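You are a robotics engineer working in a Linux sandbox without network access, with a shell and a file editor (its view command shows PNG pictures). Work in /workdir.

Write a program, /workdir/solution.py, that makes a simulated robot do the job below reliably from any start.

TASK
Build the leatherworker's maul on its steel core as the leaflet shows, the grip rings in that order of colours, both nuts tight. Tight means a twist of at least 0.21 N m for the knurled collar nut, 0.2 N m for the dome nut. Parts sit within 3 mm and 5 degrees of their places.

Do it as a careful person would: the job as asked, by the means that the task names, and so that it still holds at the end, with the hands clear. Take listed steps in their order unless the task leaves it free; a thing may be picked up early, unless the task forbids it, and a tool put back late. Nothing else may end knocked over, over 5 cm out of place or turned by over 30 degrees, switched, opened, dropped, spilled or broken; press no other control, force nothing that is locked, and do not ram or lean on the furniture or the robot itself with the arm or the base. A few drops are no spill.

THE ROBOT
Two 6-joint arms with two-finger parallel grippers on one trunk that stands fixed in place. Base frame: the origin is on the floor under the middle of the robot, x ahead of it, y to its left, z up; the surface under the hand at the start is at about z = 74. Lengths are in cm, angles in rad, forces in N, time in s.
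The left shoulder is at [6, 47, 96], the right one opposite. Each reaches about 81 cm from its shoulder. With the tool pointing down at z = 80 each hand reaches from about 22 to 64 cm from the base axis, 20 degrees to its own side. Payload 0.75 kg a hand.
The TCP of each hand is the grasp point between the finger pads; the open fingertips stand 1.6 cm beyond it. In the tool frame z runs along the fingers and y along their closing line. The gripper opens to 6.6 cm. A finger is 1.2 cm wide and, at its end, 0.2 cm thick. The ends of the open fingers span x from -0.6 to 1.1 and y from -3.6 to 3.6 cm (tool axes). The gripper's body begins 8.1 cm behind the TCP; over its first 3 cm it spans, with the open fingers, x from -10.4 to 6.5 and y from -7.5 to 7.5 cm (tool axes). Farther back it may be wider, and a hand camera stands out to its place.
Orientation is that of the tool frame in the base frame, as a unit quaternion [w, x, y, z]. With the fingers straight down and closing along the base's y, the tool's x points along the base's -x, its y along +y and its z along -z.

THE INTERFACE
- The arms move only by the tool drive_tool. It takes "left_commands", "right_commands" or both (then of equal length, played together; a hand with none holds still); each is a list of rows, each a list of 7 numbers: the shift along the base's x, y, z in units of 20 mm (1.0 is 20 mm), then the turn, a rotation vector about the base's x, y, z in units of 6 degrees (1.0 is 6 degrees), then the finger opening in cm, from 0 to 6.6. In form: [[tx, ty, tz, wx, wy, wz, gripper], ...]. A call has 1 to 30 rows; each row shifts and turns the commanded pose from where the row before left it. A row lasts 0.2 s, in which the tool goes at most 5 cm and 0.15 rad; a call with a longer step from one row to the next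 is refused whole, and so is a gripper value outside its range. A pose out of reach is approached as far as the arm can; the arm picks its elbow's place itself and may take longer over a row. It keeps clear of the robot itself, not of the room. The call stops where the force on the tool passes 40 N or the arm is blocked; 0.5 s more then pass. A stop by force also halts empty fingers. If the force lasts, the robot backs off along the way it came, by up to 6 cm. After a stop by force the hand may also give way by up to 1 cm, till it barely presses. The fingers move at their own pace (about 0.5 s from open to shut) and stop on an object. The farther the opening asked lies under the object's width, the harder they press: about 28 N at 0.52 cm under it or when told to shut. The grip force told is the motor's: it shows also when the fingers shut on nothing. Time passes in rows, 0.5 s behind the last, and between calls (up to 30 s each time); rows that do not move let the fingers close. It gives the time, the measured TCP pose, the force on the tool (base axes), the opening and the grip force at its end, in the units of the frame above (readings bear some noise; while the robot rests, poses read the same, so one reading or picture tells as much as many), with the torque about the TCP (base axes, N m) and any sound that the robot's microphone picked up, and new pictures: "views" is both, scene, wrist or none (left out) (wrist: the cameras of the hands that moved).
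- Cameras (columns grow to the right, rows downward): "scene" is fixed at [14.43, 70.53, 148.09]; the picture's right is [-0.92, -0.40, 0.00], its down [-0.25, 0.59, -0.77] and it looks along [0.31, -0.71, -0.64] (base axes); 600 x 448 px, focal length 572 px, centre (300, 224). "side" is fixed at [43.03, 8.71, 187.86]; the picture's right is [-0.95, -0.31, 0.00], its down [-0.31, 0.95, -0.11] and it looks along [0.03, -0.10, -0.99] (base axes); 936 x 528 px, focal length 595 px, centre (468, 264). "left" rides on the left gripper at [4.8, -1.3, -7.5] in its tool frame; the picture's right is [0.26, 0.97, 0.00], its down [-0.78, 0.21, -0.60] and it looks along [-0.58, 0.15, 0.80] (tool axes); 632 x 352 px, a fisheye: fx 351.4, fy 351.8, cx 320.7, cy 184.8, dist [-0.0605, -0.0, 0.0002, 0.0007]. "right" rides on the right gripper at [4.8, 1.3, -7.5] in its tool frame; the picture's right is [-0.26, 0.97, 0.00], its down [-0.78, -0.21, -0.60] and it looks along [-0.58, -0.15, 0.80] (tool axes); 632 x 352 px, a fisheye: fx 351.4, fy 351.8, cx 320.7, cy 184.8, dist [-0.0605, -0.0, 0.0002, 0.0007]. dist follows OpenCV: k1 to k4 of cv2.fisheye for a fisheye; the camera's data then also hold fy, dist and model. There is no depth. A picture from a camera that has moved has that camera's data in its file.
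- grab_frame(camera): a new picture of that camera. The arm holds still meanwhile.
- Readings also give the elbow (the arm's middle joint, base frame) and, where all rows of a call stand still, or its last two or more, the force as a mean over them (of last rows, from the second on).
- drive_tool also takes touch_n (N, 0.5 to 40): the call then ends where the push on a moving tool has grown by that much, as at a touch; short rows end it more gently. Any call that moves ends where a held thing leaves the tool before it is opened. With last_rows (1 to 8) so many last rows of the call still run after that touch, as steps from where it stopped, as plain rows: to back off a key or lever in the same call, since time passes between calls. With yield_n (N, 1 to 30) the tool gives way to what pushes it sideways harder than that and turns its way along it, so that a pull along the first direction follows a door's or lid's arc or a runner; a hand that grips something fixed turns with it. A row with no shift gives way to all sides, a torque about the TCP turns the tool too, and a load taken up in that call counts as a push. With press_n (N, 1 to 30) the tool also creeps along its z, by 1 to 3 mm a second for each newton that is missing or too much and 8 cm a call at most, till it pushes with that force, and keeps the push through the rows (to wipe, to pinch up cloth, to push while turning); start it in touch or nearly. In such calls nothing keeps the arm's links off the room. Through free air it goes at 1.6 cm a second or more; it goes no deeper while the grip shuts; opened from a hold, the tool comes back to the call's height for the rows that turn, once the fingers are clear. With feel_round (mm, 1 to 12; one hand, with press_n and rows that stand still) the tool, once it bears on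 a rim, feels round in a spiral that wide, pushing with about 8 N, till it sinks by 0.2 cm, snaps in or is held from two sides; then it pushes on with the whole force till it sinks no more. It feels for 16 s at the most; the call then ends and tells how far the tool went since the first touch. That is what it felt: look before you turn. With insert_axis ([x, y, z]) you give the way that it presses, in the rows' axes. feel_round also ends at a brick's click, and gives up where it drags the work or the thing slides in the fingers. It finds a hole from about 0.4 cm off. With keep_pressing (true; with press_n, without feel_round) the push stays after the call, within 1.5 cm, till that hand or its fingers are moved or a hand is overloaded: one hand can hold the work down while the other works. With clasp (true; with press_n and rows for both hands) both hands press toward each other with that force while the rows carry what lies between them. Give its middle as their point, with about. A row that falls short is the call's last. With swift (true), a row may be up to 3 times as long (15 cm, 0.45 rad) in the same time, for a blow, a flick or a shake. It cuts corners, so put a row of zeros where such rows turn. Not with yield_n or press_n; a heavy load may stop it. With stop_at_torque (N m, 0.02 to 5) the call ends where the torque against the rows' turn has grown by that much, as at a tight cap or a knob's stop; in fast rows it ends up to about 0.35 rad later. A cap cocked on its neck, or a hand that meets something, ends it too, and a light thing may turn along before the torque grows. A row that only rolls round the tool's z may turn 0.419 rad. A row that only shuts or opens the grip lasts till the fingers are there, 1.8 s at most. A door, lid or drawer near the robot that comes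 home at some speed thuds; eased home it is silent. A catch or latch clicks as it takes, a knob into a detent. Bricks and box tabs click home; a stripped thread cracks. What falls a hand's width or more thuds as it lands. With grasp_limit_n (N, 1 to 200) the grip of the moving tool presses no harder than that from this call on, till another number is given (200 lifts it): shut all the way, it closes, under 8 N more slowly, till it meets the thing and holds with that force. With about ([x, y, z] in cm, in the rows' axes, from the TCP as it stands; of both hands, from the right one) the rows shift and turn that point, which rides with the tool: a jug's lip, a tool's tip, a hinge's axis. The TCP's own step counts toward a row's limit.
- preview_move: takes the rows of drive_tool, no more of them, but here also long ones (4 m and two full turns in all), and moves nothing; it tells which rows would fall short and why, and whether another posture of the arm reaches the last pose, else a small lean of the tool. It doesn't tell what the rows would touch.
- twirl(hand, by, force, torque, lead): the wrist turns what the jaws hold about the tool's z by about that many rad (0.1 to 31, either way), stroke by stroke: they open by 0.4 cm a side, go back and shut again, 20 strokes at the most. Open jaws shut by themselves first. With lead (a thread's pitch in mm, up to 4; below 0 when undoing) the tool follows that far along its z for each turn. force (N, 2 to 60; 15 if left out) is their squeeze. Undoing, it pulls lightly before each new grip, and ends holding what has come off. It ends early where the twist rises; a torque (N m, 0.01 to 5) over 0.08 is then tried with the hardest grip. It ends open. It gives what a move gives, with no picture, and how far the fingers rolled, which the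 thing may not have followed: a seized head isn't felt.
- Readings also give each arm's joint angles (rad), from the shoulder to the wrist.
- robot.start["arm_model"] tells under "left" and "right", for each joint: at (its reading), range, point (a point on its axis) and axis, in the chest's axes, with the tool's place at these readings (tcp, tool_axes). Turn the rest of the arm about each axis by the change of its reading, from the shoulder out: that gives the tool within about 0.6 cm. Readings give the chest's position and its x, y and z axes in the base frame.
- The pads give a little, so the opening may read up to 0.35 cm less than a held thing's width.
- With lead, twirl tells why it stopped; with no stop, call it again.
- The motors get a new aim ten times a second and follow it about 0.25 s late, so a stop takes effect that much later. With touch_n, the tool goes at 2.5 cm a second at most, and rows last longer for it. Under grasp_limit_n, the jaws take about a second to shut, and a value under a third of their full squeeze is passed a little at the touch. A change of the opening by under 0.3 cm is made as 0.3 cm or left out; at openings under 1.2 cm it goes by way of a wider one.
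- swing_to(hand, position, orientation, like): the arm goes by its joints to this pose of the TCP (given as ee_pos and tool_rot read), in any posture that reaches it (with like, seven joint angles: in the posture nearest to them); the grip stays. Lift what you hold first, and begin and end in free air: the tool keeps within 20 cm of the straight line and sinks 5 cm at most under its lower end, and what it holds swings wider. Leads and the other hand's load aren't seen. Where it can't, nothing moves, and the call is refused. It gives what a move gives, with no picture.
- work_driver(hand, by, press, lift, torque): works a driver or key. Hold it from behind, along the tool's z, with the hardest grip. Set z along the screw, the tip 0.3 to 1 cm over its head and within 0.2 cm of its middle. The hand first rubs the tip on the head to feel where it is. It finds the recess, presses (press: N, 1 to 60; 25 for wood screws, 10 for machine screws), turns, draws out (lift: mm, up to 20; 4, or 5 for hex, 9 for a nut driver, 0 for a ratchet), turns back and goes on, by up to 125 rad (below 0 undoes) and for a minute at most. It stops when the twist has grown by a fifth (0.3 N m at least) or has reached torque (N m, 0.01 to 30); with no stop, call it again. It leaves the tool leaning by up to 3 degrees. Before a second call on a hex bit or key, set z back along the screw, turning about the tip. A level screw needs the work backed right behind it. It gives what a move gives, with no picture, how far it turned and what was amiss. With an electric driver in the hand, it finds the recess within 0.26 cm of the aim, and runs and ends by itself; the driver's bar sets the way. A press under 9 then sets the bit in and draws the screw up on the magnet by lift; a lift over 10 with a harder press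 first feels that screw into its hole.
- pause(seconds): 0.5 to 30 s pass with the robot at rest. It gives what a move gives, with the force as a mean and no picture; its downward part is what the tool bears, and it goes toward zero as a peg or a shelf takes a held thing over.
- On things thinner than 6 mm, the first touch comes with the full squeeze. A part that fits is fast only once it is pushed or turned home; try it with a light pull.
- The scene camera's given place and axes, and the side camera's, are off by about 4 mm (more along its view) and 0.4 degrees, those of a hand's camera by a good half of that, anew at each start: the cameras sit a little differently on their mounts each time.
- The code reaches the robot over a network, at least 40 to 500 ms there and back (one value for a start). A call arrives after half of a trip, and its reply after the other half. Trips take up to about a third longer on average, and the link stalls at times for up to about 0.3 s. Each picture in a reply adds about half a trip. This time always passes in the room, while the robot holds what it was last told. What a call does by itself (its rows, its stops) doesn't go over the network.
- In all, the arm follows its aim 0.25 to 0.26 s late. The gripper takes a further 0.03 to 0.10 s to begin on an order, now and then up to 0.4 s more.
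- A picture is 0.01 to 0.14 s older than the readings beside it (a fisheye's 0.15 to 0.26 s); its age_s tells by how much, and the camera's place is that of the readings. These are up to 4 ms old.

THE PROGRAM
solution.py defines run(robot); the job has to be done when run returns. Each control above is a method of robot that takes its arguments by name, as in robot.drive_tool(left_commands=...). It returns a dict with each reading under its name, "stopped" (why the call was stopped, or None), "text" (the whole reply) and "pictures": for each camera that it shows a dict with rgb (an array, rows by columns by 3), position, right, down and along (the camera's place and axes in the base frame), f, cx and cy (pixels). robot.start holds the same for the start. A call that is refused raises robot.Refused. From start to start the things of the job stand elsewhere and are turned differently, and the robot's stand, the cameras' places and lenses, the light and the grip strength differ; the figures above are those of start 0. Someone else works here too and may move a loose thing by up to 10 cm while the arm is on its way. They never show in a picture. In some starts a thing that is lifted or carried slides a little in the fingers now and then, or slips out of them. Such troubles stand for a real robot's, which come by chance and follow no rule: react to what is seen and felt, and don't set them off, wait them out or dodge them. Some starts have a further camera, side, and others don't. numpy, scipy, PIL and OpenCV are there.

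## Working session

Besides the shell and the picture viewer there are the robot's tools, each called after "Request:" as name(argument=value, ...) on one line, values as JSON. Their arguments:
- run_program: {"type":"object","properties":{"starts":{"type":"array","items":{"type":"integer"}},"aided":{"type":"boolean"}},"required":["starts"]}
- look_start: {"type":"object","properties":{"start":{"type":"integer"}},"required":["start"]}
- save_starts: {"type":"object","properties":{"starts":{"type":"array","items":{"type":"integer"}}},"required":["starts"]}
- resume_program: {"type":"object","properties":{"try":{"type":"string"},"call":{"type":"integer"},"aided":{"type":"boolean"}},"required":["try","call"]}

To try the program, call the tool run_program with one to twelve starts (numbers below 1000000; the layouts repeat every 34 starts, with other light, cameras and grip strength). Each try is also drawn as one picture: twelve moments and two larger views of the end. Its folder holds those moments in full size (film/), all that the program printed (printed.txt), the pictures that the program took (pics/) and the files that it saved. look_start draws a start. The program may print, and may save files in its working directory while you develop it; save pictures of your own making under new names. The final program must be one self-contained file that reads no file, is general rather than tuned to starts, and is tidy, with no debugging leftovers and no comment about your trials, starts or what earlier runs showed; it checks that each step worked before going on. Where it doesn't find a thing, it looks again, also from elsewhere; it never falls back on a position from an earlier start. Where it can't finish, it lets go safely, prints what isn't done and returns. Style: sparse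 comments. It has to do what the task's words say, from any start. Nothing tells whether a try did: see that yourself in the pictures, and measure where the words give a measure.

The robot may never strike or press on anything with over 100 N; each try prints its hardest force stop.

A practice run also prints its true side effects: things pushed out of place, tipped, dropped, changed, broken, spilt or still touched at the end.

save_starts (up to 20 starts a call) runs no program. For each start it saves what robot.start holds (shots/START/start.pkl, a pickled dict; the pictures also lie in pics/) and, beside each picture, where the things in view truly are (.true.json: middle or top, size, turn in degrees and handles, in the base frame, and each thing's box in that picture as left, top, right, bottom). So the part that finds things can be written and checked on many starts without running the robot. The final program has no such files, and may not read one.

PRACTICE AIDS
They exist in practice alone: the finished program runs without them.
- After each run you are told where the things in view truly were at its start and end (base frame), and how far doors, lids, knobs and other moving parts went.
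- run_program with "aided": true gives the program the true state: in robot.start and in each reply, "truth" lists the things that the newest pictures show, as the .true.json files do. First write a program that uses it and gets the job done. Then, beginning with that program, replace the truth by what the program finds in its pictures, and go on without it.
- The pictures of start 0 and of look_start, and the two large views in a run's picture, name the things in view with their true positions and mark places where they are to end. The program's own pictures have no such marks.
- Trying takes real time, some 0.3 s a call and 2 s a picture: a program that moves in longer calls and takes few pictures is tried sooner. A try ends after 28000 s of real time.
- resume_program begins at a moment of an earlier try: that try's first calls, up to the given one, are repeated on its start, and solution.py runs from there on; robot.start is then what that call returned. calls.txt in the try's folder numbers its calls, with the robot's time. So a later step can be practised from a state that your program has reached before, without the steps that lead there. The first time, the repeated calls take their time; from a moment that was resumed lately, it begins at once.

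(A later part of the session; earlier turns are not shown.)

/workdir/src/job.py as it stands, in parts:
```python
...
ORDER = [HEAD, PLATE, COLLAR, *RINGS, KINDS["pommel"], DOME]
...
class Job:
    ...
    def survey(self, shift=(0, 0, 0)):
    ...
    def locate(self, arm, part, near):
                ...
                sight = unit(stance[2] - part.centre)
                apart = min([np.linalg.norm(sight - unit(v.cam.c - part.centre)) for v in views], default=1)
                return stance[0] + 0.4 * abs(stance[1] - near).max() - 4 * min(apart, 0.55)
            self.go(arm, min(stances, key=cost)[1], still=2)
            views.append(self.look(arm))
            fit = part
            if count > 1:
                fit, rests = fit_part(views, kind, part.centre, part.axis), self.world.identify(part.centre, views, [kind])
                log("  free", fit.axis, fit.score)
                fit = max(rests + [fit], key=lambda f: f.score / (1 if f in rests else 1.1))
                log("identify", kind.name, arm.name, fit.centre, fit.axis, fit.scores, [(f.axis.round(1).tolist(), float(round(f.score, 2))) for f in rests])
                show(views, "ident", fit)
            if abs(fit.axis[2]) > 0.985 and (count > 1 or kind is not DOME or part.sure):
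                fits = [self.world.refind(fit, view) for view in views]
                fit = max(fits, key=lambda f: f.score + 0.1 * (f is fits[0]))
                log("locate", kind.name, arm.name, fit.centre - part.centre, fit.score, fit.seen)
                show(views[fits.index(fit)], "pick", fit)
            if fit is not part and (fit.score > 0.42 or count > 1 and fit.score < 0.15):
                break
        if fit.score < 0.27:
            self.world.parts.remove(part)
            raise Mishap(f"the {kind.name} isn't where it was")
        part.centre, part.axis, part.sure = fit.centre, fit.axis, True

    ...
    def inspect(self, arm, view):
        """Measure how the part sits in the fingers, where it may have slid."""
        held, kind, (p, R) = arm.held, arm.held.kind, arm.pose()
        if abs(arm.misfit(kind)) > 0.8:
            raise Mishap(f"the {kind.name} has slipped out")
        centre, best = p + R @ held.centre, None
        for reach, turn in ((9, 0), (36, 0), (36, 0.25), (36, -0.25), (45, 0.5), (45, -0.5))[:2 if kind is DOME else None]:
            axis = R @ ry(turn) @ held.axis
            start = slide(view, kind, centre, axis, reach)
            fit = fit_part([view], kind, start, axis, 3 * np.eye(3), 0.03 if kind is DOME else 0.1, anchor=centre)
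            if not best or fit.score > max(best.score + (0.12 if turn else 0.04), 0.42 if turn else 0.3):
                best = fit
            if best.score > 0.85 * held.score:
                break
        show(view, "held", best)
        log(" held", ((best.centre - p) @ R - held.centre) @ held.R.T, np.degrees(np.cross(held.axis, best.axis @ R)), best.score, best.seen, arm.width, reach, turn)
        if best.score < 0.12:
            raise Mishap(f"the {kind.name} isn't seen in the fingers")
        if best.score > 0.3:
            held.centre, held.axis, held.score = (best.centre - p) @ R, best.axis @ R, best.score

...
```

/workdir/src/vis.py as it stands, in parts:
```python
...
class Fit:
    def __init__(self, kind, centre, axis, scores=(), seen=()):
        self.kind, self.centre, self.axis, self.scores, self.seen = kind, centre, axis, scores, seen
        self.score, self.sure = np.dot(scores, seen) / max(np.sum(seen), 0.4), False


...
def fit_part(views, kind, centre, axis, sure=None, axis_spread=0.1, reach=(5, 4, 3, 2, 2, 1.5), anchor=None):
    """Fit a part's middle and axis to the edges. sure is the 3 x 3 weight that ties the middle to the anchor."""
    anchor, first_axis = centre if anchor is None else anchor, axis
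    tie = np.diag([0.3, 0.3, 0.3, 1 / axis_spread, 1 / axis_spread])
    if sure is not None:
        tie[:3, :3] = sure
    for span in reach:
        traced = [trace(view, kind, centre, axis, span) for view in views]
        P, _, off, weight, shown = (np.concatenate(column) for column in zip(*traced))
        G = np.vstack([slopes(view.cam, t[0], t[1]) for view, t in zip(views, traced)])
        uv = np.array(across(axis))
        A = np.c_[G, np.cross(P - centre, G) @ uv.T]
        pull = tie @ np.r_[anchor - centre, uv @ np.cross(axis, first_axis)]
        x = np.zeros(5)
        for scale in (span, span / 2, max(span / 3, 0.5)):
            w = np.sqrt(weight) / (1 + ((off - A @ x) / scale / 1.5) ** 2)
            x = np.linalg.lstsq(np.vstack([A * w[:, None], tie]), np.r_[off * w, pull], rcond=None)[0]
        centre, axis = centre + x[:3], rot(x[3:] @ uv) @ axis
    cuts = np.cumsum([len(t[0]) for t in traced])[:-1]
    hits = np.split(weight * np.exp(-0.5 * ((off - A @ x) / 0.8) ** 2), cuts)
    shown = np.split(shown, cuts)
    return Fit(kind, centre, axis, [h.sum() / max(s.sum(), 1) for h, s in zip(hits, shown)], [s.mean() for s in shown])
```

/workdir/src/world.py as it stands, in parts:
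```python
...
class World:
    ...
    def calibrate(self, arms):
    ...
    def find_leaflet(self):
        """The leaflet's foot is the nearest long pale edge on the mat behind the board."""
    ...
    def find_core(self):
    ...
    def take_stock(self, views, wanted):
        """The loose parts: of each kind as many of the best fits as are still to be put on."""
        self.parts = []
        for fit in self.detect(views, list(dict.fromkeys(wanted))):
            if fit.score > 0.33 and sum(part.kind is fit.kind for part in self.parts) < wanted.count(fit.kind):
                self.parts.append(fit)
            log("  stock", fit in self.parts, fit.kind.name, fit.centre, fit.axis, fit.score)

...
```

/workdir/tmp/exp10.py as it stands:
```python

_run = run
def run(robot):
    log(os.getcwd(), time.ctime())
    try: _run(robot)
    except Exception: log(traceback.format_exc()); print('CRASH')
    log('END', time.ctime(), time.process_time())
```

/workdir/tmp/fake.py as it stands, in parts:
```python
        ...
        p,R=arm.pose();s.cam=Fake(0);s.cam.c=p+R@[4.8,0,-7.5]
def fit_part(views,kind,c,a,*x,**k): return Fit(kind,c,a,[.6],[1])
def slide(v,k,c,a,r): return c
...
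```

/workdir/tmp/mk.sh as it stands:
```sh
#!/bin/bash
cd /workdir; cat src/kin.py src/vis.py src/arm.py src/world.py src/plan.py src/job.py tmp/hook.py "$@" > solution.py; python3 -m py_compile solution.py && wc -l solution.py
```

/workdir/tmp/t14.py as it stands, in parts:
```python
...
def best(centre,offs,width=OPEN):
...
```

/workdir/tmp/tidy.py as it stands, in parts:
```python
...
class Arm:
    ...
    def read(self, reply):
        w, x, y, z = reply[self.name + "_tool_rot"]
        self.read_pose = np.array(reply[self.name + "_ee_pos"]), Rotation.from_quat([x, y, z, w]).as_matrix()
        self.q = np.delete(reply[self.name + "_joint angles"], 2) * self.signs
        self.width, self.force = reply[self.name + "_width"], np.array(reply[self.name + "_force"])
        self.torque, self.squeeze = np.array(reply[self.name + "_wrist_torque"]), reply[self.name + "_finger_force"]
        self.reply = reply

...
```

View /workdir/tmp/a.png

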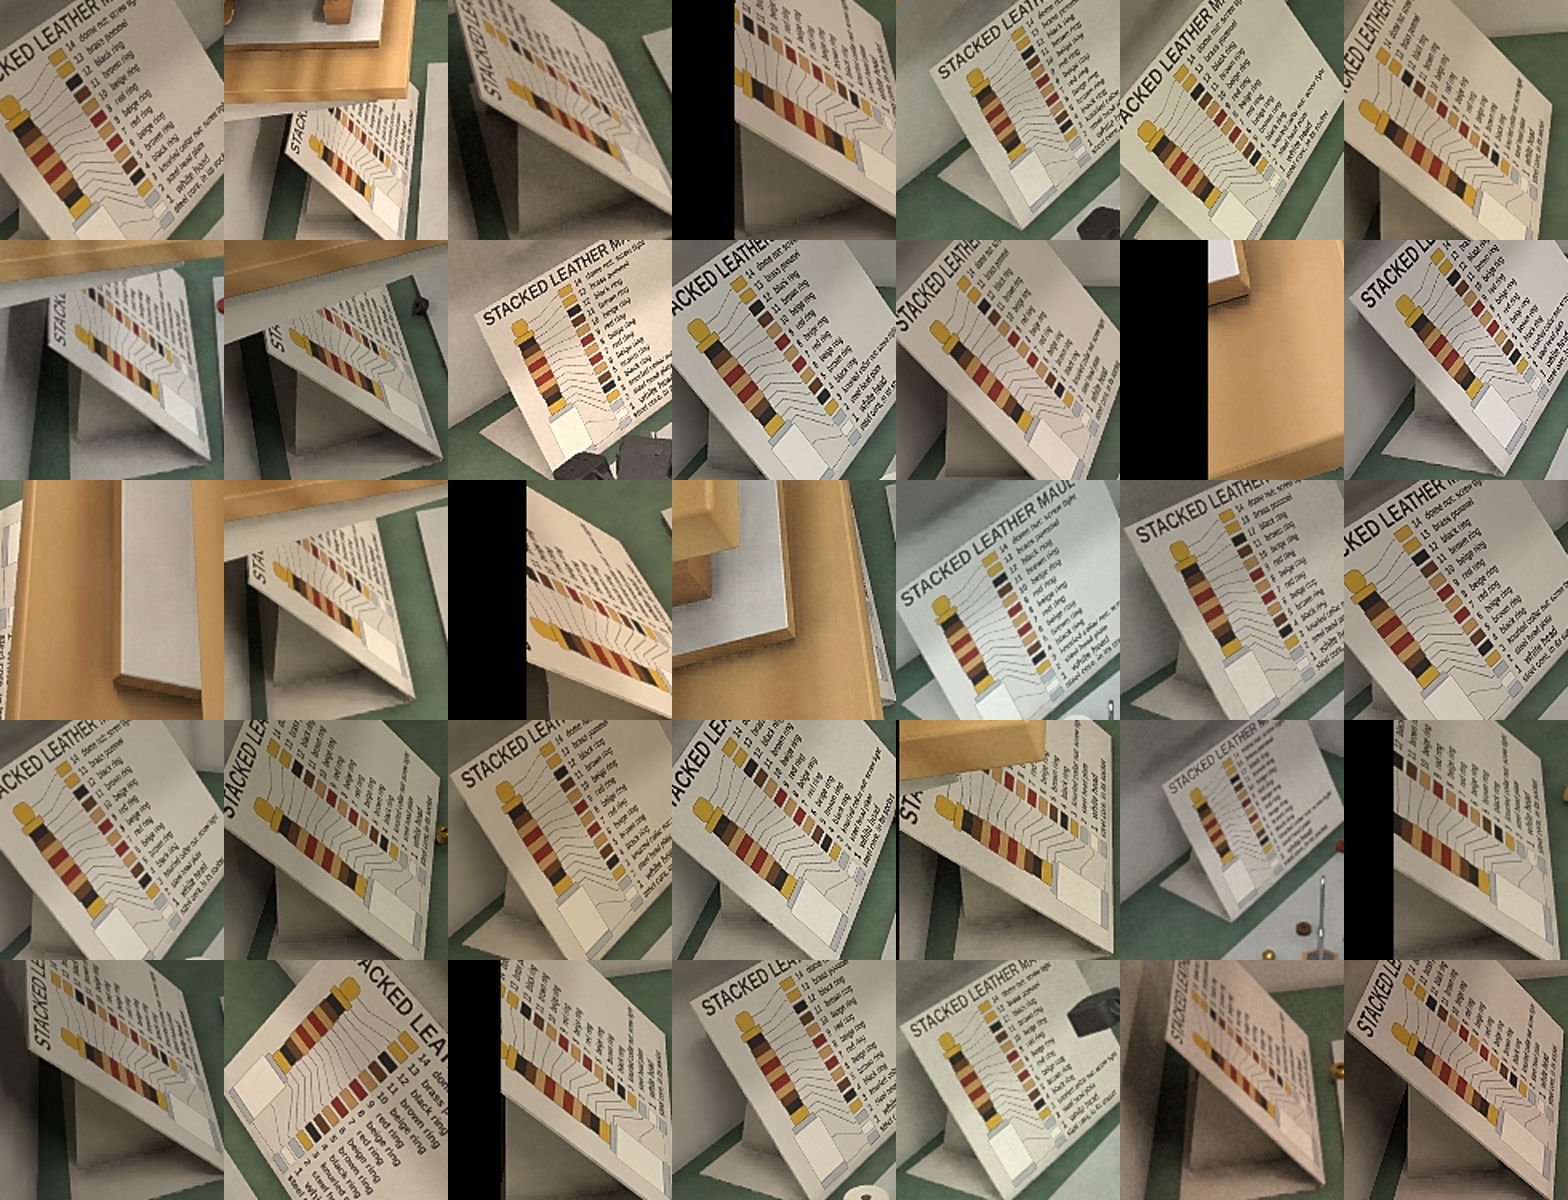

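```bash
cd /workdir && python3 - <<'EOF'
import re
def sub(path, old, new, count=1):
    s=open(path).read(); assert s.count(old)==1,(path,old,s.count(old)); open(path,'w').write(s.replace(old,new))
sub('src/vis.py','''    def __init__(self, kind, centre, axis, scores=(), seen=()):
        self.kind, self.centre, self.axis, self.scores, self.seen = kind, centre, axis, scores, seen
        self.score, self.sure = np.dot(scores, seen) / max(np.sum(seen), 0.4), False
''','''    """A part at its place, and how well the pictures bear it out."""

    def __init__(self, kind, centre, axis, score=0.0):
        self.kind, self.centre, self.axis, self.score, self.sure = kind, centre, axis, score, False
''')
sub('src/vis.py','''    cuts = np.cumsum([len(t[0]) for t in traced])[:-1]
    hits = np.split(weight * np.exp(-0.5 * ((off - A @ x) / 0.8) ** 2), cuts)
    shown = np.split(shown, cuts)
    return Fit(kind, centre, axis, [h.sum() / max(s.sum(), 1) for h, s in zip(hits, shown)], [s.mean() for s in shown])
''','''    share = np.concatenate([np.full(len(t[0]), 1 / len(t[0])) for t in traced])
    hits = weight * np.exp(-0.5 * ((off - A @ x) / 0.8) ** 2)
    return Fit(kind, centre, axis, share @ hits / max(share @ shown, 0.4))
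''')
s=open('src/job.py').read()
s=s.replace(', fit.seen)',')').replace(', best.seen','').replace('fit.scores','fit.score');open('src/job.py','w').write(s)
s=open('tmp/fake.py').read().replace('[.6],[1]','.6');open('tmp/fake.py','w').write(s)
EOF
grep -n "\.seen\|\.scores" src/*.py tmp/hook.py; cat > tmp/t17.py <<'EOF'
exec(open('/workdir/tmp/dbg.py').read())
def log(*a): print(*a) if a[1] else 0
W,arms=survey('runs/026_start111/survey.pkl')
W.calibrate(list(arms.values()));W.find_core();W.find_leaflet();W.take_stock(W.views,ORDER)
EOF
python3 tmp/t17.py | head -5; grep "stock True" runs/026_start111/log.txt | head -5; python3 tmp/fake.py 3; tmp/mk.sh tmp/exp10.py
```

```text
  stock True red ring [61.57 25.41 75.47] [0.02 0.66 0.75] 0.6810676691614976
  stock True beige ring [ 64.67 -40.79  75.75] [ 0. -0.  1.] 0.6363978545317468
  stock True beige ring [53.58 19.73 75.75] [ 0. -0.  1.] 0.6281600494387873
  stock True brown ring [46.6  22.52 75.75] [ 0. -0.  1.] 0.6272304233921813
  stock True plate [54.21  4.74 75.6 ] [0. 0. 1.] 0.6101898855967367
  stock True red ring [61.58 25.4  75.47] [0.02 0.66 0.75] 0.68
  stock True beige ring [ 64.68 -40.79  75.75] [ 0. -0.  1.] 0.63
  stock True beige ring [53.59 19.73 75.75] [ 0. -0.  1.] 0.63
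  stock True brown ring [46.62 22.52 75.75] [ 0. -0.  1.] 0.63
  stock True beige ring [46.53 16.84 75.76] [ 0. -0.  1.] 0.61
3 left 0 calls 971 pics 144 clock 2039 cpu 15
1952 solution.py
```

```bash
cd /workdir && ls && wc -l solution.py src/*.py && python3 -c "import ast;ast.parse(open('solution.py').read())" && cat tmp/mk.sh && ls runs | tail -5
```

```text
__pycache__
pics
runs
shots
solution.py
src
src_bak_0400
src_bak_0700
src_bak_1450
src_bak_1910
start0
tmp
  1952 solution.py
   257 src/arm.py
   606 src/job.py
   111 src/kin.py
   350 src/plan.py
   269 src/vis.py
   312 src/world.py
  3857 total
#!/bin/bash
cd /workdir; cat src/kin.py src/vis.py src/arm.py src/world.py src/plan.py src/job.py tmp/hook.py "$@" > solution.py; python3 -m py_compile solution.py && wc -l solution.py
025_start68
026_start111
026_start128
026_start162
026_start196
```

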